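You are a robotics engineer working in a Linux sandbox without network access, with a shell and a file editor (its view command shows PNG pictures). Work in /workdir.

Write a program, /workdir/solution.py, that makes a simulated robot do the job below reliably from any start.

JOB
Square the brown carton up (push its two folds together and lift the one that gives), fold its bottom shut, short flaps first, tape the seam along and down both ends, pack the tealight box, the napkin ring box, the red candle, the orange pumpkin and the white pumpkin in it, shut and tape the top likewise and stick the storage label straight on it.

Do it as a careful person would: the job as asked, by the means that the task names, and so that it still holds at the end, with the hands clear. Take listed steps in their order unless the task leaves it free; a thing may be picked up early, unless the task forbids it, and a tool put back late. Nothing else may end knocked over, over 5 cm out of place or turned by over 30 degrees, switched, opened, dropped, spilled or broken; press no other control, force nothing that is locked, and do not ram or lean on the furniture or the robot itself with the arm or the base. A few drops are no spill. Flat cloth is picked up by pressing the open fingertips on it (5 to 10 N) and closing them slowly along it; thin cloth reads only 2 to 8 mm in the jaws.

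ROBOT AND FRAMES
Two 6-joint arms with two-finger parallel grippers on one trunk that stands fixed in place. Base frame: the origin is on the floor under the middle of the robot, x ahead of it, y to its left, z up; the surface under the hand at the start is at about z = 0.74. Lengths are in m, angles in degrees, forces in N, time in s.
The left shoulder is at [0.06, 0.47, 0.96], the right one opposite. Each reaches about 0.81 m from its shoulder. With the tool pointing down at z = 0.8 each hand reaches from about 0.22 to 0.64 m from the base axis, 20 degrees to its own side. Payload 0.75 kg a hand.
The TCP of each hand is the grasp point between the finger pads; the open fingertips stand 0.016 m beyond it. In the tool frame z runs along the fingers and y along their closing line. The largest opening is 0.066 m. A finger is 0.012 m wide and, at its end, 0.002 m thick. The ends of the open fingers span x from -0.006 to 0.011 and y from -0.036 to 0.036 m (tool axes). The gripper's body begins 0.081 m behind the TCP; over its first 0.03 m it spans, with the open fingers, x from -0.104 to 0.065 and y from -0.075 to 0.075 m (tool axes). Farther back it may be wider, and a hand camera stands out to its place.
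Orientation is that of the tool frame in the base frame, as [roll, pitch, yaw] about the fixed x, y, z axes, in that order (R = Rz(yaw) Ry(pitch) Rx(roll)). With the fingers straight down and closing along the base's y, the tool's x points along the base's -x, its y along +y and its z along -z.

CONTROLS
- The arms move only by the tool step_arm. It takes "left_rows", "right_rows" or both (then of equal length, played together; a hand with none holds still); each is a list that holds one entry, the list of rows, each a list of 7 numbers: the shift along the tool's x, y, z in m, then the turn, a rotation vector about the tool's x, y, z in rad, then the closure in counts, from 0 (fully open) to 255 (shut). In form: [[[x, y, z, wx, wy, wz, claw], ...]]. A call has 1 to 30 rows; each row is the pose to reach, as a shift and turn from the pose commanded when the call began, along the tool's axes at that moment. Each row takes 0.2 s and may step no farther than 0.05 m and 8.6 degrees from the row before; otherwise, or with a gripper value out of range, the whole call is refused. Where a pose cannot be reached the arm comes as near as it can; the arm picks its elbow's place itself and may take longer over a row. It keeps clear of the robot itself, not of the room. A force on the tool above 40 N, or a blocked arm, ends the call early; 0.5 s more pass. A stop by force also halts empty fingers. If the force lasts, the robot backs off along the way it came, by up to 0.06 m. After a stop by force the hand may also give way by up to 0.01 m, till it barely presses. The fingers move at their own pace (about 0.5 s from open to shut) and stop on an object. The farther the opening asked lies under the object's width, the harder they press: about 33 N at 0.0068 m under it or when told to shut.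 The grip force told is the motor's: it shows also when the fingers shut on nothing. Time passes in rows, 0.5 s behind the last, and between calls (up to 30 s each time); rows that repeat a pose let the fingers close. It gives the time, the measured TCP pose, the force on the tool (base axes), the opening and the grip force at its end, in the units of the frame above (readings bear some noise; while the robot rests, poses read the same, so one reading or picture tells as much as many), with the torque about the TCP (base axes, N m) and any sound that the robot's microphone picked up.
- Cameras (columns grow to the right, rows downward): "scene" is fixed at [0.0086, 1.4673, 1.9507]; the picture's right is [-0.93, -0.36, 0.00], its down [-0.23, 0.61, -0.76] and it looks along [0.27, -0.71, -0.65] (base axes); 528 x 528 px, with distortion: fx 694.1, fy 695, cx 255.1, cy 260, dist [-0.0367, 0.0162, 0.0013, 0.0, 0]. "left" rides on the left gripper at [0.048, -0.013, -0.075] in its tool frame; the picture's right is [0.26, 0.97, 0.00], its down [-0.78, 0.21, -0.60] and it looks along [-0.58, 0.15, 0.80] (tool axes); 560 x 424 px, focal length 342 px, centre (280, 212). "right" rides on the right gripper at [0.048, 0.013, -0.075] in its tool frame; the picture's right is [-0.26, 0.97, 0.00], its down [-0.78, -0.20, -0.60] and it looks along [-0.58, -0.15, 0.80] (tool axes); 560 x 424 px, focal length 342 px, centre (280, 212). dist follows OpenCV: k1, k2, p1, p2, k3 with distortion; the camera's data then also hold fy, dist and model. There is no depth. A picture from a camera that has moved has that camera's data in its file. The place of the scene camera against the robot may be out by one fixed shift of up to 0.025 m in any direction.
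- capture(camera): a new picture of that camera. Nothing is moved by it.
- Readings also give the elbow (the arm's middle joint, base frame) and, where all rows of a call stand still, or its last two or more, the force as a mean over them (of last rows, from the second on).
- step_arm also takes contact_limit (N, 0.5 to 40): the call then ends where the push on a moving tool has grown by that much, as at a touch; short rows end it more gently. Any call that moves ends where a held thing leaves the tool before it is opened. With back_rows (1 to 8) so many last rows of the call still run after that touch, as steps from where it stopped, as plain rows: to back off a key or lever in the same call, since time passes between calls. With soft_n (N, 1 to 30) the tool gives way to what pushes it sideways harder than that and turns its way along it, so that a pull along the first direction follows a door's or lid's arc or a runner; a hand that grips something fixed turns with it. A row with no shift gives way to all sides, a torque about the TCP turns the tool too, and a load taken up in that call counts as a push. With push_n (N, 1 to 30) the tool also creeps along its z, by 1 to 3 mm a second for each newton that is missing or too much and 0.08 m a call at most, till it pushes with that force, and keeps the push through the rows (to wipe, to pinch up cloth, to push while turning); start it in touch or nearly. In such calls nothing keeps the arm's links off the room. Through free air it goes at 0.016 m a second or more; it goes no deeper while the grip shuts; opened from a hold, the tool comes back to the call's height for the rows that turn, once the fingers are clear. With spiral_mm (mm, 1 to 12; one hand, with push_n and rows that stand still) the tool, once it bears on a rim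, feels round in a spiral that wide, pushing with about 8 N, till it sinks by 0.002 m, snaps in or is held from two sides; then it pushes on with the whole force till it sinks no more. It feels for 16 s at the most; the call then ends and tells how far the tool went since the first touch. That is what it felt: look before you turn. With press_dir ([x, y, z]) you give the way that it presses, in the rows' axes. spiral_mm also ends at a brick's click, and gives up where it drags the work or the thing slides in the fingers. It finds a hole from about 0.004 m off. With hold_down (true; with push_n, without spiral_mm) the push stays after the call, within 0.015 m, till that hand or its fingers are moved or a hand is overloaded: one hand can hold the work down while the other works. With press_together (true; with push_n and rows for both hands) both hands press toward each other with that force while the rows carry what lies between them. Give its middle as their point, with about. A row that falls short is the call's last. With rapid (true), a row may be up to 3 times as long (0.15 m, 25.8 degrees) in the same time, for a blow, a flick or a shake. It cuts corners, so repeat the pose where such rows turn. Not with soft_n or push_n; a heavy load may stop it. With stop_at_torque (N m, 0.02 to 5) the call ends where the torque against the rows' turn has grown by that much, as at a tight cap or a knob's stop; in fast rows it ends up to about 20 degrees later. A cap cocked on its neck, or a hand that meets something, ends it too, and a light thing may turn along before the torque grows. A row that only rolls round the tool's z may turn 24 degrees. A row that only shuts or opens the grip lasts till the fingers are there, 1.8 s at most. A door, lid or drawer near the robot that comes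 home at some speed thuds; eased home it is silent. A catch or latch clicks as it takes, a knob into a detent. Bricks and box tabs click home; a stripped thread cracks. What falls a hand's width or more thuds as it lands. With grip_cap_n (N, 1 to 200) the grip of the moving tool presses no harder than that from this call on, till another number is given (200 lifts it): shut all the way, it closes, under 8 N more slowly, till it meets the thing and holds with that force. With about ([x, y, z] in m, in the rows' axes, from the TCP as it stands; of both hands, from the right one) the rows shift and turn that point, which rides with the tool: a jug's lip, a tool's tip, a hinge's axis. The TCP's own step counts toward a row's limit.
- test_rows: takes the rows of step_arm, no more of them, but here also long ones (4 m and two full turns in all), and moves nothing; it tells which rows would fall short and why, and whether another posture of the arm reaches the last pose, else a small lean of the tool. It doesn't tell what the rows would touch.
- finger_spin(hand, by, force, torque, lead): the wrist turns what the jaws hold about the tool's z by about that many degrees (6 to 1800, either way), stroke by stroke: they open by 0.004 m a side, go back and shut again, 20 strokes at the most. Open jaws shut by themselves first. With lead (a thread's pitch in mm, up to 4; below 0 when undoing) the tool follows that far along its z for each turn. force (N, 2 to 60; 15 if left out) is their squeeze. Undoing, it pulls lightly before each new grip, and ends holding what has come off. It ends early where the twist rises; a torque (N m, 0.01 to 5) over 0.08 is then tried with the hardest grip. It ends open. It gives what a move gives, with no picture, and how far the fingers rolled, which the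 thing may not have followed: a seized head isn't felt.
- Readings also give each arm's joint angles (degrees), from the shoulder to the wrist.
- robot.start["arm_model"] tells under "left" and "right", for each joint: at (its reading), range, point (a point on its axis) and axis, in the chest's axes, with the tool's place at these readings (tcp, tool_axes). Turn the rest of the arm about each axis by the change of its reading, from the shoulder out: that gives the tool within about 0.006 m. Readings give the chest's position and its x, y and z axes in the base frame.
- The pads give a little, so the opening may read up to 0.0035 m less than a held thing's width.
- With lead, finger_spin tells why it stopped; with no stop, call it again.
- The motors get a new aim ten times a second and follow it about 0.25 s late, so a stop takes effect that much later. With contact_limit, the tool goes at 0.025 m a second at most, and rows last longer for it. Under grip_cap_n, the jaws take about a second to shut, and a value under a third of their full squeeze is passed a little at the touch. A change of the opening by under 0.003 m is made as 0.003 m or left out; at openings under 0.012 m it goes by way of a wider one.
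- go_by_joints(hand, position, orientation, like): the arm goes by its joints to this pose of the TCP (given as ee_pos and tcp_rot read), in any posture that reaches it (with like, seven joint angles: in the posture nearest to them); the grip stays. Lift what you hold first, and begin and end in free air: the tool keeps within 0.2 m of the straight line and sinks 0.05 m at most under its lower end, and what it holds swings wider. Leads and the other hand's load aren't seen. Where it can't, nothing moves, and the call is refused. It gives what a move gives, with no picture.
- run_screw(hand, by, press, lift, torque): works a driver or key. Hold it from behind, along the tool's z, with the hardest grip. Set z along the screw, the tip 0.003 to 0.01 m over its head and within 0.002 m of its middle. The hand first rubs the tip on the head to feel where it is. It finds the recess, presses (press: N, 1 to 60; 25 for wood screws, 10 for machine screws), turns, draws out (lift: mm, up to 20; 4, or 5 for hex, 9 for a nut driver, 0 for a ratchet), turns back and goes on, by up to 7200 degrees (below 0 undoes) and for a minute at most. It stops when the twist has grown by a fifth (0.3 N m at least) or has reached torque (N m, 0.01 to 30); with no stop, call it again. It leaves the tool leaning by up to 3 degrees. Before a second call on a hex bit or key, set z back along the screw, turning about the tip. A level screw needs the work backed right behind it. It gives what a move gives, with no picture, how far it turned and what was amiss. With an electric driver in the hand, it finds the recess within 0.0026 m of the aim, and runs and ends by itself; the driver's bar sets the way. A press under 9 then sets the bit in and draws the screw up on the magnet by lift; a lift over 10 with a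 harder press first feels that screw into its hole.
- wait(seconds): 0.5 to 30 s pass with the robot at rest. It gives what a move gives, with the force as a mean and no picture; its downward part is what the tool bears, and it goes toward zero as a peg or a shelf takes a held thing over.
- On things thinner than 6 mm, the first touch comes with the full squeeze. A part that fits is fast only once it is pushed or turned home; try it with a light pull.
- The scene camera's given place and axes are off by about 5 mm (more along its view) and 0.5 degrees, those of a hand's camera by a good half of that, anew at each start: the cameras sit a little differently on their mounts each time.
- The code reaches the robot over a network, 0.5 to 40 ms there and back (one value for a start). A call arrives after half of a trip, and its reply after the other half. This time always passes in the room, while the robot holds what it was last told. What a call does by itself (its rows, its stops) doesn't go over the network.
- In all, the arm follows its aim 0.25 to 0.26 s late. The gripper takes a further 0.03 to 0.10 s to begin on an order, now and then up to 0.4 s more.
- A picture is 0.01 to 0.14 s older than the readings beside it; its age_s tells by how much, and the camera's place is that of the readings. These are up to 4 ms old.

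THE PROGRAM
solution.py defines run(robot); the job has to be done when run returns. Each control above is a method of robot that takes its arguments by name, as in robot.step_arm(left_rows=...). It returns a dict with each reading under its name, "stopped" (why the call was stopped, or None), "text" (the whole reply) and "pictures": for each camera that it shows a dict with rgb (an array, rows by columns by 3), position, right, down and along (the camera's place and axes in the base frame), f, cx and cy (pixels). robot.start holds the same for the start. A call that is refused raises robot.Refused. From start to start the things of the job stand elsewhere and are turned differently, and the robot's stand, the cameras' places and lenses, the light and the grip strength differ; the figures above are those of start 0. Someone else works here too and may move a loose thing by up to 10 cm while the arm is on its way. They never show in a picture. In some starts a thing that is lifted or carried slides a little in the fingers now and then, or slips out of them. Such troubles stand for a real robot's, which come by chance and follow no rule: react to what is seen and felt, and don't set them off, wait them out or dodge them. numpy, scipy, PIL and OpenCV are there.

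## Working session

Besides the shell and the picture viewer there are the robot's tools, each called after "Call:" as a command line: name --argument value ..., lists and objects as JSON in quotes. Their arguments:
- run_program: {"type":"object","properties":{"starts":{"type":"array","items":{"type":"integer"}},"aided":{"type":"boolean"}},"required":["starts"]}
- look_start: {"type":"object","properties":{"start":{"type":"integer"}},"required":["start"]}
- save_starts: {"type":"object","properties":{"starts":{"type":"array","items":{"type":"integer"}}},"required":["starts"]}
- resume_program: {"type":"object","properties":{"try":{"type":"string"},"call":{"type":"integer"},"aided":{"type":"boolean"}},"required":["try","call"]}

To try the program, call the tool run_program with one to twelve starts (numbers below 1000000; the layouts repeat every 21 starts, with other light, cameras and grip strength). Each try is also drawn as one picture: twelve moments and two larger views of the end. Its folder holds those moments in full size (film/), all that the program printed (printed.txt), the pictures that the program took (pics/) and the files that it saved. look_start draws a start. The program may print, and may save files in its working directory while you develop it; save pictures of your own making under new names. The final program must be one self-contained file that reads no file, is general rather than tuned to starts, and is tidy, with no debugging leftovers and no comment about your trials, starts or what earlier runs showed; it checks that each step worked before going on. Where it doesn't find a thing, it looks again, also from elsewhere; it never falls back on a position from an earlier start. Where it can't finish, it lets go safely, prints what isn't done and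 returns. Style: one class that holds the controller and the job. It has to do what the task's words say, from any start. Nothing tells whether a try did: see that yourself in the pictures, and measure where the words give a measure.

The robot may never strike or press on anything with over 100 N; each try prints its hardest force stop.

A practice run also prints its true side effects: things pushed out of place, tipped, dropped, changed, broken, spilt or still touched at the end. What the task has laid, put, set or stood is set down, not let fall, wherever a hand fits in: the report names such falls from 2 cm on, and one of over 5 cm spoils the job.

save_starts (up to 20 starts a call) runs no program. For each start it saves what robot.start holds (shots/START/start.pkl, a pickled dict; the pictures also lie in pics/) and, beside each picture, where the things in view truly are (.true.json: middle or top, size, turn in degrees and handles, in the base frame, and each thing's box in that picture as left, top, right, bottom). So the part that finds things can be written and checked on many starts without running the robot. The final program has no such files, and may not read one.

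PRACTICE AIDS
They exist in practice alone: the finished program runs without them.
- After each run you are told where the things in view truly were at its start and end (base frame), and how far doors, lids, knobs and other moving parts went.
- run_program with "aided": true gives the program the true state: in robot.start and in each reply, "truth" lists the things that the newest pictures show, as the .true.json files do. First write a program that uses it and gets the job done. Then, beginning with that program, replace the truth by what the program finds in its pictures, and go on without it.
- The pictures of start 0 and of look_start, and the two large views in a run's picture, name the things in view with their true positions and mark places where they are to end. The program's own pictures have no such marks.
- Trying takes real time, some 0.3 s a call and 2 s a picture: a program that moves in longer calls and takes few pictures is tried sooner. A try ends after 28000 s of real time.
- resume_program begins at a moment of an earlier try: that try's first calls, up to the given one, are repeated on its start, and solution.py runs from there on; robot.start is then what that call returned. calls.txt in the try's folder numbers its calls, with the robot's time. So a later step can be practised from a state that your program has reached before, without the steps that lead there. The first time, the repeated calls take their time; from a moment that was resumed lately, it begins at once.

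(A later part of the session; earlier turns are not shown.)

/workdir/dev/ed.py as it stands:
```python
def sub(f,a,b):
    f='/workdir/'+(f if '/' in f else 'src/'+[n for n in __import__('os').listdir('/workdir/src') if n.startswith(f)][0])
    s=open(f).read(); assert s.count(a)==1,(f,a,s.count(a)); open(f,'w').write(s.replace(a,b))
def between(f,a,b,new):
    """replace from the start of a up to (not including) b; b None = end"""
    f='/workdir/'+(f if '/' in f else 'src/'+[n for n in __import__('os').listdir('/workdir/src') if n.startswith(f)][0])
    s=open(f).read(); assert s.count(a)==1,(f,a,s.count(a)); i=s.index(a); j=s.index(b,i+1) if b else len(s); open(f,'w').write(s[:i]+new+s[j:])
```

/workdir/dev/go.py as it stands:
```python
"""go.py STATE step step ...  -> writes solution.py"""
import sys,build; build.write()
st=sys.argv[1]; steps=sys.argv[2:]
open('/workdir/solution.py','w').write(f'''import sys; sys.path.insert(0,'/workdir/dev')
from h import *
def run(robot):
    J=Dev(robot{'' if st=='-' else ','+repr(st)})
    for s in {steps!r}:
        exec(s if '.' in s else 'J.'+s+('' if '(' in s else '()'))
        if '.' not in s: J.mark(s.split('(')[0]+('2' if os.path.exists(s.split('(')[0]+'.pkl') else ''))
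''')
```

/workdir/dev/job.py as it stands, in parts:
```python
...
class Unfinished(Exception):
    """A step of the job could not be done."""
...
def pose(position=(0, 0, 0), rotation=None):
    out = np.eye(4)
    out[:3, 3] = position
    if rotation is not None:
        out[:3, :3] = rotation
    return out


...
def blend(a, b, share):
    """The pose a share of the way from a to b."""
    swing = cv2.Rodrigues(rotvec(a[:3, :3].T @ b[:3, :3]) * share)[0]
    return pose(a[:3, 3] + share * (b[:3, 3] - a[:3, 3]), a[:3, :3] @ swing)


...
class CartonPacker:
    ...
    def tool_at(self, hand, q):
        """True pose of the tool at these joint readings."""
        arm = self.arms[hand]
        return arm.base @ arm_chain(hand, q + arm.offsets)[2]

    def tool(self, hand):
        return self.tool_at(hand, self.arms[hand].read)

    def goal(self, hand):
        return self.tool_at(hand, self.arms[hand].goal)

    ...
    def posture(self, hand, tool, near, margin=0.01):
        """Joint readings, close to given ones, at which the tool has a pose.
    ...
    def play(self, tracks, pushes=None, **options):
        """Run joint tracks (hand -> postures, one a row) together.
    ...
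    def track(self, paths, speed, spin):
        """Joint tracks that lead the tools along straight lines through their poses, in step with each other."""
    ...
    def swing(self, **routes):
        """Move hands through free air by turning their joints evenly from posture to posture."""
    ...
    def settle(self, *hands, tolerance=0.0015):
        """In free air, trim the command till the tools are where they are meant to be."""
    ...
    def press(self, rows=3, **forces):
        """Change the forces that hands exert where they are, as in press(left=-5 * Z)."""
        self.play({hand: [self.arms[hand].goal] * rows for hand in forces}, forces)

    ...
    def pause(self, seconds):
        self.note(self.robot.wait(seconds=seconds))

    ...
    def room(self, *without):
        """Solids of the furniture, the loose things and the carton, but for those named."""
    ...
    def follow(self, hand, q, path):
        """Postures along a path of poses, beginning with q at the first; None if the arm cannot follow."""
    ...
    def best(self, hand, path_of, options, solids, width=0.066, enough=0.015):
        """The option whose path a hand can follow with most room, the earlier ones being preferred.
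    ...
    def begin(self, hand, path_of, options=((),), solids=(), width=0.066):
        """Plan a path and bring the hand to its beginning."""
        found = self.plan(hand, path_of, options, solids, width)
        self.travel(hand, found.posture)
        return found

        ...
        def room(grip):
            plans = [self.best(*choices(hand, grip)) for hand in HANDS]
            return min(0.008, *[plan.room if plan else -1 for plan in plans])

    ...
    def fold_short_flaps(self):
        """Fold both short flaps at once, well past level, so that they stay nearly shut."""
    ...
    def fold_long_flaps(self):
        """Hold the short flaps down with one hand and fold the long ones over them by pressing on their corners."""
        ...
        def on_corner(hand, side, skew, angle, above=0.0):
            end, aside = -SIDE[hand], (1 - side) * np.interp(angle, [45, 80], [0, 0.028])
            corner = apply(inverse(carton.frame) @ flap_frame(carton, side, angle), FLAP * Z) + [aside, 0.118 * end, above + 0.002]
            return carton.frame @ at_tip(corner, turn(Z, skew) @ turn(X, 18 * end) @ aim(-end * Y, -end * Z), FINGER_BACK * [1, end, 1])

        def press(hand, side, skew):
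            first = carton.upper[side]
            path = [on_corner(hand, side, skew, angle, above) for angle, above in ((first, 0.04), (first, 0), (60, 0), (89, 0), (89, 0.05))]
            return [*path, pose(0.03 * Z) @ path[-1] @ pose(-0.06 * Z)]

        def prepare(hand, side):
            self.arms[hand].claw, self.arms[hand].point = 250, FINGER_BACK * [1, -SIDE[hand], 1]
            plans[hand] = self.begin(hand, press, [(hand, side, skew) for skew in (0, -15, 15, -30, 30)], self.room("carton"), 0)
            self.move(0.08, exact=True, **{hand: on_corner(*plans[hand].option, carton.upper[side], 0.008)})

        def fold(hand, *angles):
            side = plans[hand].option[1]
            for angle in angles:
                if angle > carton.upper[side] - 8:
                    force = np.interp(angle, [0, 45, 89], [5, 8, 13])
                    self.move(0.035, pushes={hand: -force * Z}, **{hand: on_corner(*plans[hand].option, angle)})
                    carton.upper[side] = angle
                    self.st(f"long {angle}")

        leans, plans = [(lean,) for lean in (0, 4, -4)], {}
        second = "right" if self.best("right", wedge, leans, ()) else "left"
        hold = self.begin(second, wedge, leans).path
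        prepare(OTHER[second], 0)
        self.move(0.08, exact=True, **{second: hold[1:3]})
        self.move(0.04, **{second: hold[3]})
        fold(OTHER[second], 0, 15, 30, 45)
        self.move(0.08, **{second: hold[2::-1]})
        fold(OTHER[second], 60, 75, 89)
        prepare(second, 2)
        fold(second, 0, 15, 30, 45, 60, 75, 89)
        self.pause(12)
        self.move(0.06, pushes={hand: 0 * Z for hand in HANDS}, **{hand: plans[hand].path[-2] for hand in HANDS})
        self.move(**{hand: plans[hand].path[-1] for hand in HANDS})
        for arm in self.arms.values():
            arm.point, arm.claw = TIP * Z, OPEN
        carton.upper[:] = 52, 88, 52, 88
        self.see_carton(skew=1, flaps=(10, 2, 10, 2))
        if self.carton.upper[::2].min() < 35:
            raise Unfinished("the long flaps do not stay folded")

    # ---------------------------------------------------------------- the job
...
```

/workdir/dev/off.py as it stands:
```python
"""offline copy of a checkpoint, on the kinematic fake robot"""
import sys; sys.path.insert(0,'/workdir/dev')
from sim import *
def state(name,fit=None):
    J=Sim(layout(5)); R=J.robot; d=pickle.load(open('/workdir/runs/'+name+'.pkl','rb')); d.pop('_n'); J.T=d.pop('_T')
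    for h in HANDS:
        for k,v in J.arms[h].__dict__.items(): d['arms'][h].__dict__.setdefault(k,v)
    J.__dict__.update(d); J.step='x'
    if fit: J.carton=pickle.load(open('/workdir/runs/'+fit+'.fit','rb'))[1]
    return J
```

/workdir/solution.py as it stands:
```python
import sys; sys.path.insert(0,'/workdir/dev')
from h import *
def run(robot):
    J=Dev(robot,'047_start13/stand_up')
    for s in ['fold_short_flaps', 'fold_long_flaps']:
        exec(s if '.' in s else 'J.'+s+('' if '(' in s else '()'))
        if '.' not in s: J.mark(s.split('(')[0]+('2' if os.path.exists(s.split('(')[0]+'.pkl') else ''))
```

```bash
cd /workdir && python3 - <<'E'
import sys; sys.path.insert(0,'dev')
from ed import *
between('10','    def track(self','    def swing(self','''    def track(self, starts, paths, speed, spin, margin=0.01):
        """Joint tracks that lead the tools from postures along straight lines through poses, in step with each other."""
        last = {hand: self.tool_at(hand, q) for hand, q in starts.items()}
        tracks = {hand: [q] for hand, q in starts.items()}
        for k in range(max(len(path) for path in paths.values())):
            ends = {hand: path[min(k, len(path) - 1)] for hand, path in paths.items()}
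            time = max(np.max(np.divide(gap(last[hand], end), (speed, spin))) for hand, end in ends.items())
            done, shares = 0, list(np.linspace(1, 0, int(time / ROW_TIME - 1e-6) + 1, endpoint=False))
            while shares:
                row = {hand: self.posture(hand, blend(last[hand], end, shares[-1]), tracks[hand][-1], margin)
                       for hand, end in ends.items()}
                if all(np.abs(q - tracks[hand][-1]).max() < 0.28 for hand, q in row.items()):
                    done = shares.pop()
                    for hand, q in row.items():
                        tracks[hand].append(q)
                elif shares[-1] - done > 1e-4:
                    shares.append((shares[-1] + done) / 2)
                else:
                    raise Unfinished("a wrist cannot follow its way")
            last = ends
        return {hand: track[1:] for hand, track in tracks.items()}

    def move(self, speed=0.15, spin=50, exact=False, pushes=None, **paths):
        """Move hands through true tool poses, as in move(left=pose, right=[pose, pose])."""
        paths = {hand: [path] if isinstance(path, np.ndarray) else list(path) for hand, path in paths.items()}
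        self.play(self.track({hand: self.arms[hand].goal for hand in paths}, paths, speed, spin), pushes)
        if exact:
            self.settle(*paths)

''')
between('15','    def follow(self','    def best(self','''    def follow(self, hand, q, path):
        """Postures along a path of poses, beginning with q at the first; None if the arm cannot follow."""
        try:
            return self.track({hand: q}, {hand: path}, 0.15, 50, 0.03)[hand]
        except Unfinished:
            return None

''')
E
python3 dev/go.py 047_start13/stand_up fold_short_flaps fold_long_flaps
python3 - <<'E'
import sys; sys.path.insert(0,'/workdir/dev')
from off import *
for dx in np.linspace(-.04,.04,9):
  J=state('047_start13/stand_up','051_start13/v/0102'); J.say=lambda *a:0
  J.carton.frame=pose([dx,0,0])@J.carton.frame
  try: J.fold_short_flaps(); J.fold_long_flaps(); print(dx,J.robot.t)
  except Unfinished as e: print(dx,e)
E
```

```text
-0.04 95.89999999999996
-0.03 97.19999999999996
-0.02 95.29999999999997
-0.010000000000000002 97.69999999999995
0.0 97.49999999999997
0.010000000000000002 96.89999999999996
0.019999999999999997 97.89999999999996
0.030000000000000006 96.09999999999997
0.04 96.89999999999996
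```

Call:
resume_program --try "047_start13" --call 96 --aided true

```text
start 13: the program ran to its end; ended at 271 s after 62 calls; force stops 0; side effects: none; picture: runs/052_start13/film.png
truly, at the start (base frame, m): brown carton middle [0.391, 0.14, 0.742], turned -94.0 degrees; tealight box middle [0.391, 0.502, 0.758], turned -53.0 degrees; brown carton inside top [0.342, 0.143, 0.828], turned -94.0 degrees; napkin ring box middle [0.628, 0.128, 0.76], turned 115.0 degrees; red candle middle [0.603, 0.229, 0.761], turned -4.0 degrees; orange pumpkin middle [0.509, 0.358, 0.762], turned 2.0 degrees; white pumpkin middle [0.293, 0.501, 0.762], turned -118.0 degrees; storage label middle [0.649, -0.373, 0.815], turned -125.0 degrees; brown carton back wall middle [0.379, -0.03, 0.752], turned to 178.0 degrees (shut 90.0, open 0.0); brown carton back bottom flap middle [0.281, -0.023, 0.752], turned to 0.0 degrees (shut 90.0, open 0.0); brown carton back top flap middle [0.478, -0.037, 0.752], turned to 0.0 degrees (shut 90.0, open 0.0); brown carton front bottom flap middle [0.293, 0.147, 0.742], turned to 0.0 degrees (shut 90.0, open 0.0); brown carton left wall middle [0.394, 0.175, 0.749], turned to 2.0 degrees (shut 90.0, open 0.0); brown carton left bottom flap middle [0.299, 0.181, 0.749], turned to 0.0 degrees (shut 90.0, open 0.0); brown carton front top flap middle [0.49, 0.133, 0.742], turned to 0.0 degrees (shut 90.0, open 0.0); brown carton left top flap middle [0.488, 0.168, 0.749], turned to 0.0 degrees (shut 90.0, open 0.0)
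truly, at the end (base frame, m): brown carton middle [0.294, -0.05, 0.881], turned -69.0 degrees; tealight box middle [0.391, 0.502, 0.758], turned -53.0 degrees; brown carton inside top [0.375, -0.019, 0.931], turned -69.0 degrees; napkin ring box middle [0.628, 0.128, 0.76], turned 115.0 degrees; red candle middle [0.603, 0.229, 0.761], turned -4.0 degrees; orange pumpkin middle [0.509, 0.358, 0.762], turned 2.0 degrees; white pumpkin middle [0.293, 0.501, 0.762], turned -118.0 degrees; storage label middle [0.649, -0.373, 0.815], turned -125.0 degrees; brown carton left bottom flap middle [0.347, 0.051, 0.934], turned to 88.8 degrees (shut 90.0, open 0.0); brown carton right bottom flap middle [0.406, -0.095, 0.934], turned to 88.9 degrees (shut 90.0, open 0.0); brown carton front bottom flap middle [0.324, -0.039, 0.967], turned to 46.6 degrees (shut 90.0, open 0.0); brown carton back bottom flap middle [0.426, -0.006, 0.963], turned to 53.4 degrees (shut 90.0, open 0.0); brown carton left wall middle [0.333, 0.091, 0.881], turned to 87.7 degrees (shut 90.0, open 0.0); brown carton right wall middle [0.421, -0.136, 0.881], turned to 87.7 degrees (shut 90.0, open 0.0); brown carton back wall middle [0.459, 0.006, 0.881], turned to 92.3 degrees (shut 90.0, open 0.0); brown carton right top flap middle [0.42, -0.136, 0.787], turned to 0.0 degrees (shut 90.0, open 0.0)
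truly, parts that move: brown carton back wall turns from 90 (shut) to 0 (open) degrees: 178 at the start, 92.2 to 178 on the way, 92.3 at the end; brown carton back bottom flap turns from 90 (shut) to 0 (open) degrees: 0 at the start, -5.2 to 90.4 on the way, 53.4 at the end; brown carton back top flap turns from 90 (shut) to 0 (open) degrees: 0 at the start, 0 to 6.5 on the way, 6.5 at the end; brown carton front bottom flap turns from 90 (shut) to 0 (open) degrees: 0 at the start, -4.8 to 79.9 on the way, 46.6 at the end; brown carton left wall turns from 90 (shut) to 0 (open) degrees: 2 at the start, 2 to 87.8 on the way, 87.7 at the end; brown carton left bottom flap turns from 90 (shut) to 0 (open) degrees: 0 at the start, 0 to 131.9 on the way, 88.8 at the end; brown carton front top flap turns from 90 (shut) to 0 (open) degrees: 0 at the start, 0 to 1.2 on the way, 1.2 at the end; brown carton left top flap turns from 90 (shut) to 0 (open) degrees: 0 at the start, 0 to 0 on the way, 0 at the end
7.]
[123 207s]  bbf=-1.4 fbf=-1.5 lbf=79.4 rbf=77.5 rw=87.7 C(304 -67 881 y-60 t90)
[124 209s] MARK fold_short_flaps
[124 209s] plan right wedge (0,) 50
[125 212s] plan left press ('left', 0, 0) 50
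[132 223s] long 0 bbf=-1.4 btf=0.9 fbf=-1.5 lbf=94.8 rbf=95.7 rw=87.7 C(305 -67 881 y-60 t90) |l e2,3,-2 F-1.8,2.5,3 w1.3 |r e1,0,2 F-1.8,-2.2,11 w63.2
[133 224s] long 15 bbf=8.5 fbf=-1.5 lbf=95.1 rbf=96.0 rw=87.7 C(304 -67 882 y-60 t90) |l e7,6,0 F15.0,-13.4,0 w1.1 |r e0,0,2 F-1.6,-1.9,11 w63.2
[134 225s] long 30 bbf=23.1 fbf=-1.5 lbf=95.2 rbf=96.3 rw=87.7 C(304 -67 882 y-60 t90) |l e6,6,3 F-16.2,20.0,11 w0.5 |r e0,1,2 F-1.6,-1.7,9 w63.4
[135 227s] long 45 bbf=50.2 btf=0.8 fbf=-1.5 lbf=95.2 rbf=96.3 rw=87.7 C(305 -68 882 y-60 t90) |l e-5,-2,-6 F-19.5,22.8,12 w0.7 |r e1,0,2 F-1.1,-1.4,9 w63.4
[137 230s] long 60 bbf=71.3 fbf=-1.4 lbf=87.9 rbf=89.3 rw=87.7 C(305 -54 882 y-65 t91) |l e-6,2,-16 F1.3,-3.0,0 w1.3 |r e0,0,2 F2.3,3.0,-7 w66.1
[138 231s] long 75 bbf=89.6 btf=3.9 fbf=-1.2 lbf=89.7 lw=87.8 rbf=89.7 C(302 -52 881 y-66 t90) |l e-6,5,-22 F-5.7,5.6,4 w1.4 |r e0,0,2 F2.3,3.0,-7 w66.1
[139 232s] long 89 bbf=90.3 btf=6.1 fbf=-1.2 lbf=90.0 lw=87.7 rbf=90.0 C(307 -53 881 y-66 t90) |l e-1,4,-4 F-17.0,20.3,16 w0.0 |r e0,0,2 F2.3,2.9,-7 w66.1
[139 232s] plan right press ('right', 2, 0) 50
[142 239s] long 0 bbf=90.3 fbf=-1.1 lbf=90.0 rbf=90.0 rw=87.7 C(308 -53 881 y-66 t90) |l e-1,4,-3 F1.6,-2.0,4 w0.0 |r e3,0,-5 F0.0,-0.4,2 w0.4
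[143 241s] long 15 bbf=90.3 fbf=12.1 lbf=90.0 rbf=90.0 rw=87.7 C(309 -52 881 y-66 t90) |l e1,5,-4 F6.2,-7.2,2 w0.0 |r e3,-3,-4 F0.7,-0.7,3 w0.0
[144 242s] long 30 bbf=90.3 fbf=26.4 lbf=90.0 rbf=90.0 rw=87.7 C(310 -52 881 y-66 t90) |l e1,5,-4 F5.9,-6.6,2 w0.0 |r e5,-4,-2 F1.1,-0.8,4 w0.0
[145 243s] long 45 bbf=90.3 fbf=42.9 lbf=90.0 rbf=90.0 rw=87.7 C(309 -52 881 y-66 t90) |l e1,5,-4 F6.1,-7.0,2 w0.0 |r e8,-5,-2 F1.5,-1.0,7 w0.0
[146 244s] long 60 bbf=90.3 fbf=58.7 lbf=90.0 rbf=90.0 rw=87.7 C(302 -55 881 y-66 t90) |l e-5,1,-4 F3.9,-6.5,2 w0.0 |r e13,-5,-3 F4.3,1.1,12 w0.0
[147 246s] long 75 bbf=90.3 fbf=69.3 lbf=90.2 rbf=90.0 rw=87.7 C(296 -58 881 y-67 t90) |l e-8,-1,-4 F-3.6,1.7,7 w0.0 |r e16,-5,3 F5.6,2.0,18 w0.0
[148 247s] long 89 bbf=90.4 fbf=79.8 lbf=90.6 rbf=90.1 rw=87.7 C(295 -59 881 y-67 t90) |l e-7,-1,-3 F-1.2,-1.2,6 w0.0 |r e16,-5,9 F5.0,1.4,20 w0.0
[157 269s] carton q0.64 err [-1.  3. -1.] y-0.0 skew -2.5 [53. 88. 46. 88.]
[157 269s]  bbf=53.4 fbf=46.6 lbf=88.8 rbf=88.9 rw=87.7 C(294 -50 881 y-69 t90)
[158 271s] MARK fold_long_flaps
```

```bash
cd /workdir
python3 - <<'E'
import sys; sys.path.insert(0,'dev')
from ed import *
sub('40','end, aside = -SIDE[hand], (1 - side) * np.interp(angle, [45, 80], [0, 0.028])','end, aside = -SIDE[hand], -0.002 * side')
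between('40','        def press(hand, side, skew):','        for arm in self.arms.values():','''        def press(hand, side, skew):
            first = carton.upper[side]
            path = [on_corner(hand, side, skew, *stage) for stage in ((first, 0.04), (first,), (60,), (89,), (70,), (55,), (55, 0.035))]
            return [*path, path[-1] @ pose(-0.07 * Z)]

        def prepare(hand, side):
            self.arms[hand].claw, self.arms[hand].point = 250, FINGER_BACK * [1, -SIDE[hand], 1]
            plans[hand] = self.begin(hand, press, [(hand, side, skew) for skew in (0, -15, 15, -30, 30)], self.room("carton"), 0)
            self.move(0.08, exact=True, **{hand: on_corner(*plans[hand].option, carton.upper[side], 0.008)})

        def fold(hand, *angles):
            side = plans[hand].option[1]
            for angle in [angle for angle in angles if angle > carton.upper[side] - 8]:
                short = (self.tool(hand) - self.goal(hand))[2, 3]
                force = np.clip(200 * short - self.arms[hand].push[2], 4, 9) + 3 * (angle > 85) if angle > 30 else 5
                self.move(0.035, pushes={hand: -force * Z}, **{hand: on_corner(*plans[hand].option, angle)})
                carton.upper[side] = angle
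                self.st(f"long {angle} {force:.1f}")

        def leave(hand):
            self.move(0.06, pushes={hand: 0 * Z}, **{hand: plans[hand].path[-4:-2]})
            self.move(**{hand: plans[hand].path[-2:]})

        leans, plans = [(lean,) for lean in (0, 4, -4)], {}
        second = "right" if self.best("right", wedge, leans, ()) else "left"
        first = OTHER[second]
        hold = self.begin(second, wedge, leans).path
        prepare(first, 0)
        self.move(0.08, exact=True, **{second: hold[1:3]})
        self.move(0.04, **{second: hold[3]})
        fold(first, 0, 15, 30, 45)
        self.move(0.08, **{second: hold[2::-1]})
        fold(first, 56, 67, 78, 89)
        prepare(second, 2)
        fold(second, 0, 15, 30, 36)
        leave(first)
        fold(second, 45, 56, 67, 78, 89)
        self.pause(14)
        leave(second)
''')
E
python3 dev/go.py 052_start13/fold_short_flaps fold_long_flaps
python3 - <<'E'
import sys; sys.path.insert(0,'/workdir/dev')
from off import *
J=state('052_start13/fold_short_flaps'); J.fold_long_flaps()
E
```

```text
plan right wedge (0,) 50
plan left press ('left', 0, -15) 50
plan right press ('right', 2, 0) 50
```

Call:
resume_program --try "052_start13" --call 124 --aided true

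```text
start 13: the program ran to its end; ended at 278 s after 38 calls; force stops 0; side effects: none; picture: runs/053_start13/film.png
truly, at the start (base frame, m): brown carton middle [0.391, 0.14, 0.742], turned -94.0 degrees; tealight box middle [0.391, 0.502, 0.758], turned -53.0 degrees; brown carton inside top [0.342, 0.143, 0.828], turned -94.0 degrees; napkin ring box middle [0.628, 0.128, 0.76], turned 115.0 degrees; red candle middle [0.603, 0.229, 0.761], turned -4.0 degrees; orange pumpkin middle [0.509, 0.358, 0.762], turned 2.0 degrees; white pumpkin middle [0.293, 0.501, 0.762], turned -118.0 degrees; storage label middle [0.649, -0.373, 0.815], turned -125.0 degrees; brown carton back wall middle [0.379, -0.03, 0.752], turned to 178.0 degrees (shut 90.0, open 0.0); brown carton back bottom flap middle [0.281, -0.023, 0.752], turned to 0.0 degrees (shut 90.0, open 0.0); brown carton back top flap middle [0.478, -0.037, 0.752], turned to 0.0 degrees (shut 90.0, open 0.0); brown carton front bottom flap middle [0.293, 0.147, 0.742], turned to 0.0 degrees (shut 90.0, open 0.0); brown carton left wall middle [0.394, 0.175, 0.749], turned to 2.0 degrees (shut 90.0, open 0.0); brown carton left bottom flap middle [0.299, 0.181, 0.749], turned to 0.0 degrees (shut 90.0, open 0.0); brown carton front top flap middle [0.49, 0.133, 0.742], turned to 0.0 degrees (shut 90.0, open 0.0); brown carton left top flap middle [0.488, 0.168, 0.749], turned to 0.0 degrees (shut 90.0, open 0.0)
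truly, at the end (base frame, m): brown carton middle [0.302, -0.069, 0.881], turned -60.0 degrees; tealight box middle [0.391, 0.502, 0.758], turned -53.0 degrees; napkin ring box middle [0.628, 0.128, 0.76], turned 115.0 degrees; red candle middle [0.603, 0.229, 0.761], turned -4.0 degrees; orange pumpkin middle [0.509, 0.358, 0.762], turned 2.0 degrees; white pumpkin middle [0.293, 0.501, 0.762], turned -118.0 degrees; storage label middle [0.649, -0.373, 0.815], turned -125.0 degrees; brown carton front bottom flap middle [0.331, -0.051, 0.963], turned to 53.3 degrees (shut 90.0, open 0.0); brown carton left bottom flap middle [0.337, 0.039, 0.934], turned to 88.9 degrees (shut 90.0, open 0.0); brown carton back bottom flap middle [0.425, -0.004, 0.964], turned to 52.1 degrees (shut 90.0, open 0.0); brown carton right bottom flap middle [0.419, -0.095, 0.934], turned to 88.9 degrees (shut 90.0, open 0.0); brown carton left wall middle [0.316, 0.077, 0.881], turned to 87.7 degrees (shut 90.0, open 0.0); brown carton right wall middle [0.44, -0.133, 0.881], turned to 87.7 degrees (shut 90.0, open 0.0); brown carton back wall middle [0.454, 0.013, 0.881], turned to 92.3 degrees (shut 90.0, open 0.0); brown carton left top flap middle [0.316, 0.077, 0.787], turned to 0.0 degrees (shut 90.0, open 0.0); brown carton right top flap middle [0.44, -0.133, 0.787], turned to 0.0 degrees (shut 90.0, open 0.0)
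truly, parts that move: brown carton back wall turns from 90 (shut) to 0 (open) degrees: 178 at the start, 92.2 to 178 on the way, 92.3 at the end; brown carton back bottom flap turns from 90 (shut) to 0 (open) degrees: 0 at the start, -5.2 to 90.3 on the way, 52.1 at the end; brown carton back top flap turns from 90 (shut) to 0 (open) degrees: 0 at the start, -0.1 to 2.2 on the way, 0.1 at the end; brown carton front bottom flap turns from 90 (shut) to 0 (open) degrees: 0 at the start, -4.8 to 90.3 on the way, 53.3 at the end; brown carton left wall turns from 90 (shut) to 0 (open) degrees: 2 at the start, 2 to 87.8 on the way, 87.7 at the end; brown carton left bottom flap turns from 90 (shut) to 0 (open) degrees: 0 at the start, 0 to 131.9 on the way, 88.9 at the end; brown carton front top flap turns from 90 (shut) to 0 (open) degrees: 0 at the start, -2 to 3.7 on the way, 1.9 at the end; brown carton left top flap turns from 90 (shut) to 0 (open) degrees: 0 at the start, 0 to 0 on the way, 0 at the end
bf=97.4 rbf=97.1 rw=87.7 C(304 -68 882 y-60 t90) |l e10,7,5 F11.1,-9.4,7 w1.1 |r e0,0,-1 F-1.5,-1.7,8 w63.2
[134 226s] long 45 6.1 bbf=47.7 fbf=-1.5 ftf=1.0 lbf=97.4 rbf=97.1 rw=87.7 C(305 -68 881 y-60 t90) |l e-3,-3,-3 F12.7,-17.6,3 w0.9 |r e0,0,-1 F-1.3,-1.6,7 w63.2
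[136 229s] long 56 5.2 bbf=58.4 btf=2.2 fbf=-1.4 lbf=86.5 rbf=89.0 rw=87.7 C(307 -66 883 y-60 t90) |l e0,0,-3 F0.3,-0.7,3 w1.3 |r e0,2,-2 F0.4,0.6,-2 w66.1
[137 231s] long 67 4.5 bbf=69.5 fbf=-1.4 lbf=87.8 rbf=89.2 rw=87.7 C(307 -66 883 y-60 t90) |l e0,0,-3 F-1.2,1.2,-0 w1.3 |r e0,2,-2 F0.4,0.6,-2 w66.1
[138 232s] long 78 4.0 bbf=81.3 btf=2.2 fbf=-1.4 lbf=88.9 lw=87.7 rbf=89.5 C(307 -66 883 y-60 t90) |l e-1,0,-4 F10.8,-15.1,-3 w1.4 |r e0,2,-2 F0.4,0.6,-2 w66.1
[139 233s] long 89 7.0 bbf=90.3 btf=2.2 fbf=-1.4 lbf=90.0 lw=87.7 rbf=90.0 C(307 -66 883 y-60 t90) |l e0,1,-2 F15.7,-21.7,-4 w0.2 |r e0,2,-2 F0.4,0.6,-2 w66.1
[139 233s] plan right press ('right', 2, 0) 50
[142 240s] long 0 5.0 bbf=90.3 lbf=90.0 rbf=90.0 rw=87.8 C(307 -66 883 y-60 t90) |l e0,1,-2 F19.1,-26.4,-5 w0.2 |r e4,0,-2 F1.0,0.3,6 w0.0
[143 241s] long 15 5.0 bbf=90.3 fbf=9.3 ftf=-1.2 lbf=90.0 rbf=90.0 rw=87.8 C(311 -65 882 y-59 t90) |l e2,2,-2 F18.4,-24.5,-4 w0.2 |r e4,-3,-2 F1.0,-0.4,2 w0.0
[144 242s] long 30 5.0 bbf=90.3 fbf=22.0 ftf=-2.0 lbf=90.0 rbf=90.0 rw=87.7 C(313 -65 881 y-59 t90) |l e3,2,-2 F18.7,-24.6,-4 w0.2 |r e4,-2,1 F1.3,-0.1,4 w0.0
[145 243s] long 36 5.2 bbf=90.3 fbf=28.4 ftf=-2.0 lbf=90.0 rbf=90.0 rw=87.7 C(313 -65 881 y-59 t90) |l e3,2,-2 F18.7,-24.6,-4 w0.2 |r e6,-2,2 F1.0,-0.4,6 w0.0
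[148 247s] long 45 5.6 bbf=53.1 fbf=38.3 ftf=-0.8 lbf=90.0 rbf=90.0 rw=87.7 C(312 -65 881 y-59 t90) |l e0,0,0 F5.5,-6.6,2 w2.0 |r e6,-1,3 F0.9,-0.3,7 w0.0
[149 248s] long 56 6.1 bbf=53.1 fbf=52.5 ftf=2.1 lbf=88.9 rbf=88.9 rw=87.7 C(308 -68 881 y-59 t90) |l e0,0,0 F5.5,-6.6,2 w2.0 |r e6,-1,1 F1.1,-0.1,8 w0.0
[150 249s] long 67 6.2 bbf=53.0 fbf=64.9 ftf=3.7 lbf=89.1 rbf=88.9 rw=87.7 C(306 -69 881 y-59 t90) |l e0,0,0 F5.5,-6.6,2 w2.0 |r e5,-1,-1 F0.9,-0.1,7 w0.0
[151 250s] long 78 6.1 bbf=53.0 fbf=77.2 lbf=89.4 rbf=88.9 rw=87.7 C(304 -70 881 y-59 t90) |l e0,0,0 F5.5,-6.6,2 w2.0 |r e5,-1,-2 F1.1,0.1,6 w0.0
[152 252s] long 89 8.7 bbf=53.0 fbf=90.3 lbf=90.0 rbf=90.0 rw=87.7 C(304 -70 881 y-59 t90) |l e0,0,0 F5.5,-6.6,2 w2.0 |r e6,-1,-5 F1.7,0.6,8 w0.0
[161 276s] carton q0.58 err [-0.  3. -0.] y-0.1 skew -2.5 [51. 87. 53. 88.]
[161 276s]  bbf=52.1 fbf=53.3 lbf=88.9 rbf=88.9 rw=87.7 C(302 -69 881 y-60 t90)
[162 278s] MARK fold_long_flaps
```

```bash
cd /workdir; for r in 030 032 034; do echo "#### $r"; cat runs/${r}_start5/solution.py; done
```

```text
#### 030
import sys; sys.path.insert(0,'/workdir/dev')
from h import *
def run(robot):
    J=Dev(robot,'025_start5/short')
    B=true_box(J)
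    def wedge(z,x=0.002): return J.leaned('right',B@at_tip([x,0,0.052+z],turn(Y,-10)@aim(-Z,Y)))
    FACE=np.array([0.002,0.015,TIP-0.03])
    def edge(side,a,end,up=0):
        p=apply(inverse(B)@flap_frame(B,side,a),[0,0,FLAP]); p[1]=0.119*end; p[2]+=up+0.002
        R=aim([0,-end*np.cos(0.314),-np.sin(0.314)],-Z*end); return B@pose(p-R@(FACE*[1,end,1]),R)
    J.move(left=J.shifted('left',[-0.02,0.07,0.03]),right=J.shifted('right',[0,-0.02,0.03]))
    J.arms['left'].claw=250; J.arms['left'].point=FACE
    J.swing(left=J.posture_for('left',[pose([0,0.03,0])@edge(0,0,1,0.05),edge(0,0,1),edge(0,90,1)]))
    J.move(right=wedge(0.12),left=edge(0,0,1,0.03))
    J.move(right=wedge(0.03),left=edge(0,0,1,0.008),exact=True,speed=0.08); J.st('over')
    if not J.move(right=wedge(-0.017),speed=0.04): return
    J.st('in','r')
    for a in (0,15,30,45):
        if not J.move(left=edge(0,a,1),speed=0.03,pushes={'left':-(5+a/18)*Z}): return
        J.st(a)
    J.snap()
    if not J.move(right=wedge(0.12),speed=0.08): return
    J.st('out')
    J.move(right=J.shifted('right',[0,-0.1,0]))
    for a in (60,75,89):
        if not J.move(left=edge(0,a,1),speed=0.04,pushes={'left':-(5+a/18)*Z}): return
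        J.st(a,'l')
    J.arms['right'].claw=250; J.arms['right'].point=FACE*[1,-1,1]
    J.swing(right=J.posture_for('right',[pose([0,-0.03,0])@edge(2,0,-1,0.05),edge(2,0,-1),edge(2,90,-1)]))
    J.move(right=edge(2,0,-1,0.008),exact=True,speed=0.08)
    for a in (0,15,30,45,60,75,89):
        if not J.move(right=edge(2,a,-1),left=edge(0,min(89,145-a),1),speed=0.04,pushes={'right':-(5+a/18)*Z,'left':-min(10,(95-a)/4)*Z}): return
        J.st(a)
    J.note(J.robot.wait(seconds=5)); J.st('held'); J.snap()
    J.move(left=edge(0,50,1,0.03),right=[edge(2,70,-1),edge(2,50,-1,0.03)],speed=0.08,pushes={h:0*Z for h in HANDS}); J.move(left=J.shifted('left',[0,.03,.05]),right=J.shifted('right',[0,-.05,.05])); J.claw(left=OPEN,right=100); J.look('left'); J.look('right'); J.st('off')
    for h in HANDS: J.arms[h].point=TIP*Z
    J.mark('long')
    G=pose([0.34-0.0014,-0.489+0.004,0.769],turn(Z,10))
    H=J.H=pose([0.058,0,0.011],aim(-Z,Y)); RO=np.array([0.243,-0.033,0])
    J.swing(right=J.posture('right',pose([0,0,0.15])@G@H,np.radians(SURVEY[0])))
    J.move(right=G@H,exact=True,speed=0.08); J.claw(right=SHUT)
    J.arms['right'].point=apply(inverse(H),RO); J.arms['right'].load=(0.35,apply(inverse(H),[0.125,0.01,0]))
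    J.move(right=J.shifted('right',[-0.03,0,0.25]),speed=0.08)
    B=true_box(J)
    def gun(p,al):
        R=turn(X,-al)@np.column_stack([-Z,-Y,-X]); return B@pose(np.array(p)-R@RO,R)@H
    q=J.posture('right',gun([0,-0.2,0.03],0)); print(np.degrees(q)); J.swing(right=q)
    def hold(z): return B@pose(rotation=turn(Z,180))@at_tip([0,-0.06,z],turn(X,40)@aim(-Z,-X))
    J.swing(left=J.posture('left',hold(0.15))); J.move(left=hold(0.13),exact=True)
    for z in (0.09,0.07,0.063): J.move(left=hold(z),speed=0.03); J.st(z,'l')
    for f in (8,14): J.press(left=-f*Z); J.st(f,'l')
    J.look('left'); J.look('right'); J.snap(); J.st(); print(J.robot.T['red tape gun'])
    J.mark('held')
#### 032
import sys; sys.path.insert(0,'/workdir/dev')
from h import *
def run(robot):
    J=Dev(robot,'030_start5/held')
    B=true_box(J); H=J.H; RO=np.array([0.243,-0.033,0]); known=set(J.robot.T)
    def gun(y,z,al):
        R=turn(X,-al)@np.column_stack([-Z,-Y,-X]); return B@pose(np.array([-0.003,y,z])-R@RO,R)@H
    def go(y,z,al,F=(0,0),look=False):
        ok=J.move(right=gun(y,z,al),speed=0.04,pushes={'right':B[:3,:3]@[0,*F]})
        if look: J.look('left'); J.snap()
        g=J.robot.T['red tape gun']; G=J.tool('right')@inverse(H); hd=np.array(g['handles'][0]); d=B[:3,:3].T@(np.array(g['centre'])-hd); d0=B[:3,:3].T@G[:3,:3]@[.0934,.017,0]
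        lag=np.degrees(np.arctan2(d[1],-d[2])-np.arctan2(d0[1],-d0[2])); ro=apply(inverse(B),hd+[-.001,.005,0])+turn(X,lag)@B[:3,:3].T@G[:3,:3]@RO
        J.say((y,z,al,F),'roller',(ro*1e3).round(),'lag %.1f'%lag,J.felt('right').round(1),J.arms['right'].force,J.arms['right'].width,[J.robot.T[k]['now'] for k in ('front bottom flap','back bottom flap')],J.robot.T['brown carton']['centre'])
        return ok
    go(-0.145,0.008,-10); go(-0.136,0.008,-10)
    for f in (1,2,3): go(-0.136,0.008,-10,(f,0))
    go(-0.136,0.03,-10,(3,0)); go(-0.136,0.06,-5,(2,0)); go(-0.132,0.069,10,(1,0)); go(-0.12,0.071,22,(0,0))
    J.mark('edge')
    for y in (-0.1,-0.08,-0.06): go(y,0.071,22,(0,-1))
    J.look('left'); J.snap()
    for z in (0.075,0.08,0.085,0.09,0.1,0.11): go(-0.06,z,22,look=z in(0.085,0.11))
    J.press(left=0*Z); J.move(left=J.shifted('left',[0,0.03,0.05])); go(-0.06,0.11,22,look=True)
#### 034
import sys; sys.path.insert(0,'/workdir/dev')
from h import *
def run(robot):
    J=Dev(robot,'030_start5/held')
    B=true_box(J); H=J.H; RO=np.array([0.243,-0.033,0]); R2=np.array([0.236,-0.033,0]); known=set(J.robot.T)
    def gun(y,z,al):
        R=turn(X,-al)@np.column_stack([-Z,-Y,-X]); return B@pose(np.array([-0.003,y,z])-R@RO,R)@H
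    def go(y,z,al,F=(0,0),look=False):
        ok=J.move(right=gun(y,z,al),speed=0.04,pushes={'right':B[:3,:3]@[0,*F]})
        if look: J.look('left'); J.snap()
        g=J.robot.T['red tape gun']; G=J.tool('right')@inverse(H); hd=np.array(g['handles'][0]); d=B[:3,:3].T@(np.array(g['centre'])-hd); d0=B[:3,:3].T@G[:3,:3]@[.0934,.017,0]
        lag=np.degrees(np.arctan2(d[1],-d[2])-np.arctan2(d0[1],-d0[2])); ro=apply(inverse(B),hd+[-.001,.005,0])+turn(X,lag)@B[:3,:3].T@G[:3,:3]@R2
        J.say((y,z,al,F),'roller',(ro*1e3).round(),'lag %.1f'%lag,J.felt('right').round(1),J.arms['right'].width,[J.robot.T[k]['now'] for k in ('front bottom flap','back bottom flap')])
        return ok
    go(-0.16,0.08,-10); go(-0.11,0.09,-65); go(-0.11,0.075,-65); go(-0.11,0.072,-65,(0,-3)); go(-0.11,0.072,-65,(0,-6)); go(-0.11,0.072,-65,(0,-9),True)
    go(-0.11,0.1,-65); go(-0.03,0.09,10); go(-0.03,0.073,10)
    for f in (2,4,6): go(-0.03,0.07,10,(0,-f))
    go(-0.05,0.07,10,(0,-6)); go(-0.07,0.07,10,(0,-6),True); go(-0.05,0.07,10,(0,-6)); go(-0.02,0.07,10,(0,-6)); go(-0.02,0.07,10,(0,-15)); go(-0.05,0.07,10,(0,-15))
    go(-0.05,0.09,10); go(-0.1,0.13,0,look=True)
    J.press(left=0*Z); J.move(left=J.shifted('left',[0,0.0,0.05])); go(-0.1,0.13,0,look=True)
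```

View /workdir/runs/034_start5/film.png

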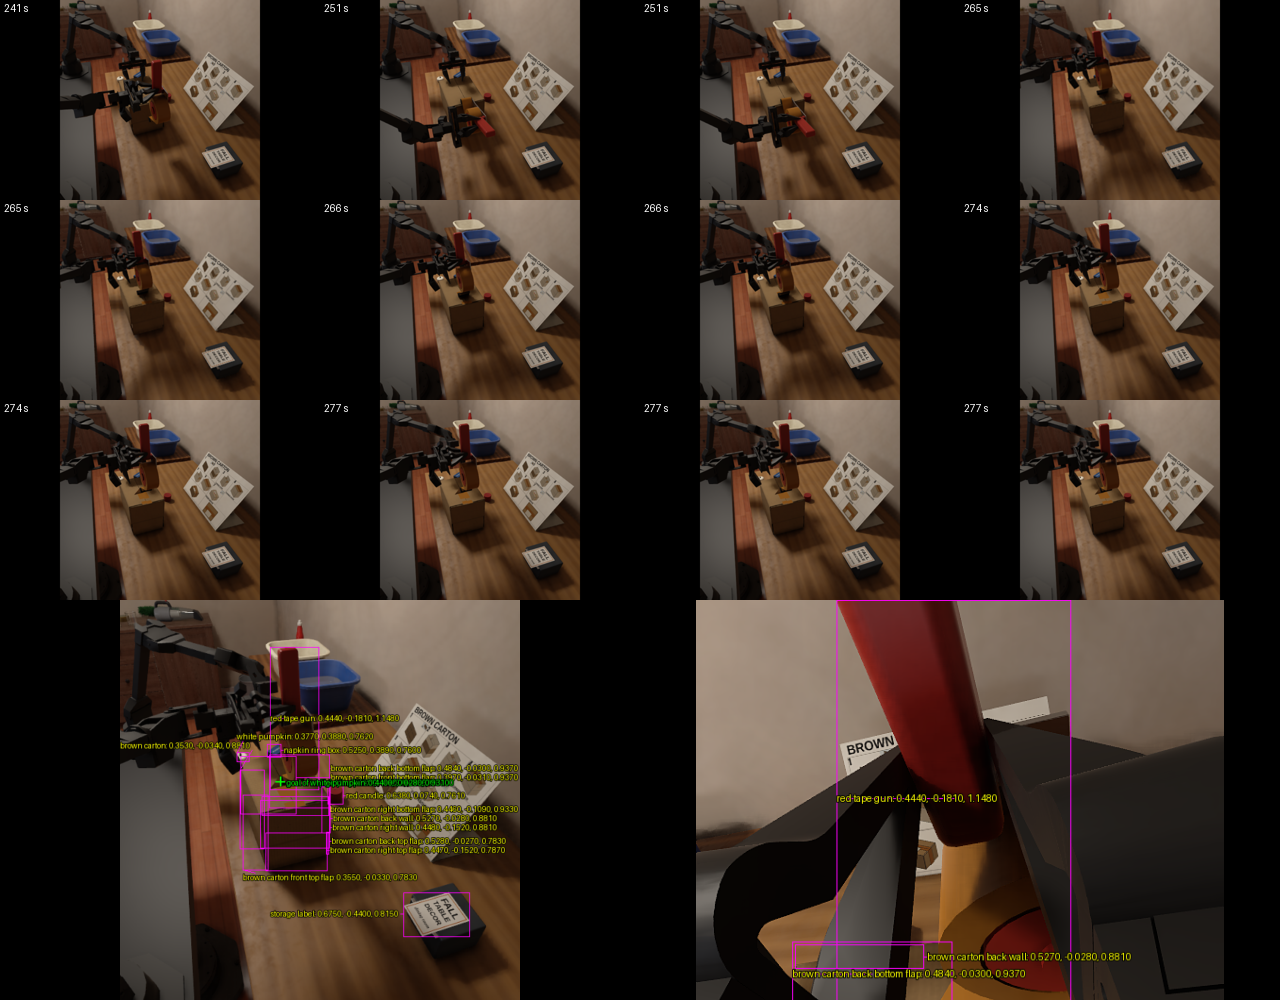

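```bash
cd /workdir && cut -c1-170 runs/033_start5/printed.txt | head -24; cut -c1-200 runs/031_start5/printed.txt | head -14
```

```text
resumed 177 241.7 241.7
[178 243s] (-0.136, 0.008, -10, (0, 0)) roller [  -7. -138.    2.] lag -0.5 [ 3.3  1.9 -3.9] 0.0217 [89.9, 90.3] [0.351, -0.034, 0.881]
[179 244s] (-0.136, 0.008, -10, (3, 0)) roller [  -8. -135.    2.] lag -0.9 [ 2.1 -1.3 -2.7] 0.0217 [89.9, 90.3] [0.351, -0.034, 0.881]
[180] !! step_arm None ['heard: rip']
[180 245s] (-0.136, 0.008, -10, (4, 0)) roller [ -10. -135.    0.] lag -1.6 [ 1.7 -2.2 -3.3] 0.0217 [89.9, 90.3] [0.351, -0.034, 0.881]
[181 246s] (-0.136, 0.008, -10, (5, 0)) roller [ -13. -135.   -2.] lag -2.8 [-0.9 -4.3 -1.2] 0.0221 [89.9, 90.3] [0.351, -0.034, 0.881]
[182 246s] (-0.136, 0.008, -10, (6, 0)) roller [ -17. -136.   -4.] lag -5.1 [-2.  -5.3  0.1] 0.0225 [89.9, 90.3] [0.351, -0.034, 0.881]
[183 247s] (-0.136, 0.008, -10, (2, 0)) roller [ -13. -136.   -3.] lag -4.4 [ 1.   0.5 -2. ] 0.0223 [90.0, 90.3] [0.351, -0.034, 0.881]
[184 248s] (-0.136, 0.03, -10, (2, 0)) roller [ -13. -137.   18.] lag -3.8 [ 0.9  0.1 -0.6] 0.0223 [90.0, 90.3] [0.351, -0.034, 0.881]
[185 250s] (-0.136, 0.06, -5, (2, 0)) roller [ -12. -132.   53.] lag -2.4 [ 1.7  0.4 -1.2] 0.022 [90.0, 90.3] [0.351, -0.034, 0.881]
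[186 252s] (-0.132, 0.069, 10, (1, 0)) roller [  -8. -130.   62.] lag -1.7 [ 2.3  1.3 -1.3] 0.0217 [90.0, 90.3] [0.351, -0.034, 0.881]
[187 254s] (-0.12, 0.071, 22, (0, 0)) roller [  -5. -127.   64.] lag -1.6 [ 1.7  1.1 -0.5] 0.0217 [90.0, 90.3] [0.351, -0.034, 0.881]
[188 255s] MARK edge
[189 256s] (-0.1, 0.071, 22, (0, -1)) roller [  -5. -103.   63.] lag -1.1 [ 1.1  0.7 -1. ] 0.0217 [90.1, 90.3] [0.351, -0.034, 0.881]
[190 257s] (-0.08, 0.071, 22, (0, -1)) roller [ -6. -83.  63.] lag -0.9 [ 0.9  0.7 -1.4] 0.0217 [90.1, 90.3] [0.351, -0.034, 0.881]
[191 258s] (-0.06, 0.071, 22, (0, -1)) roller [ -6. -64.  63.] lag -0.9 [ 1.1  0.8 -0.6] 0.0217 [90.2, 90.3] [0.351, -0.034, 0.881]
[194 259s] (-0.06, 0.075, 22, (0, 0)) roller [ -5. -63.  67.] lag -0.8 [ 0.8  0.6 -1.3] 0.0217 [90.2, 90.3] [0.351, -0.034, 0.881]
[195 260s] (-0.06, 0.08, 22, (0, 0)) roller [ -5. -64.  72.] lag -1.4 [ 0.8  0.6 -1.3] 0.0217 [90.2, 90.3] [0.351, -0.034, 0.881]
[196] !! step_arm None ['heard: snap']
[198 260s] (-0.06, 0.085, 22, (0, 0)) roller [ -5. -63.  78.] lag -0.9 [ 0.8  0.6 -1.2] 0.0217 [90.2, 90.3] [0.351, -0.034, 0.881]
[199 261s] (-0.06, 0.09, 22, (0, 0)) roller [ -5. -63.  82.] lag -0.9 [ 0.9  0.7 -1.1] 0.0217 [90.2, 90.3] [0.351, -0.034, 0.881]
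[200 262s] (-0.06, 0.1, 22, (0, 0)) roller [ -5. -64.  92.] lag -1.4 [ 1.5  1.2 -0.5] 0.0217 [90.2, 90.3] [0.351, -0.034, 0.881]
[203 263s] (-0.06, 0.11, 22, (0, 0)) roller [ -6. -63. 102.] lag -1.0 [ 1.5  1.3 -0.2] 0.0217 [90.2, 90.3] [0.351, -0.034, 0.881]
[208 266s] (-0.06, 0.11, 22, (0, 0)) roller [ -5. -63. 104.] lag -1.0 [ 1.3  1.2 -0.2] 0.0217 [60.6, 60.9] [0.354, -0.023, 0.881]
resumed 177 241.7 241.7
[178 244s] (-0.15, 0.008, -10) bbf=90.3 fbf=89.9 ftf=4.2 lbf=90.0 rbf=90.0 rw=88.4 C(351 -34 881 y-87 t90) |r e1,-1,-4 F3.2,1.6,-3 w21.7
    [0.447, -0.259, 1.02] [0.307, 0.125, 0.058] []
[179 244s] (-0.136, 0.008, -10) bbf=90.3 fbf=89.9 ftf=4.2 lbf=90.0 rbf=90.0 rw=88.4 C(351 -34 881 y-87 t90) |r e-1,3,-2 F2.7,0.3,-3 w21.7
    [0.444, -0.24, 1.022] [0.307, 0.125, 0.058] []
[180] !! step_arm None ['heard: rip']
[182 245s] (-0.136, 0.008, -10) bbf=90.3 fbf=89.9 ftf=4.2 lbf=90.0 rbf=90.0 rw=88.4 C(351 -34 881 y-87 t90) |r e-4,9,-2 F-1.0,-4.3,-1 w22.1
    [0.442, -0.236, 1.022] [0.307, 0.125, 0.058] []
[183] !! step_arm None ['heard: rip']
[185 247s] (-0.136, 0.06, -10) bbf=90.3 fbf=90.0 ftf=4.2 lbf=90.0 rbf=90.0 rw=88.4 C(351 -34 881 y-87 t90) |r e-4,12,-3 F0.8,-1.9,-1 w22.3
    [0.442, -0.233, 1.073] [0.307, 0.125, 0.058] []
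[186 248s] (-0.132, 0.07, -10) bbf=90.3 fbf=90.0 ftf=4.2 lbf=90.0 rbf=90.0 rw=88.4 C(351 -34 881 y-87 t90) |r e-4,12,-7 F2.1,0.3,-1 w22.3
    [0.441, -0.229, 1.078] [0.307, 0.125, 0.058] []
[187 249s] (-0.12, 0.074, -10) bbf=90.3 fbf=90.0 ftf=4.2 lbf=90.0 rbf=90.0 rw=88.4 C(351 -34 881 y-87 t90) |r e1,2,-11 F1.5,0.8,-1 w21.7
```

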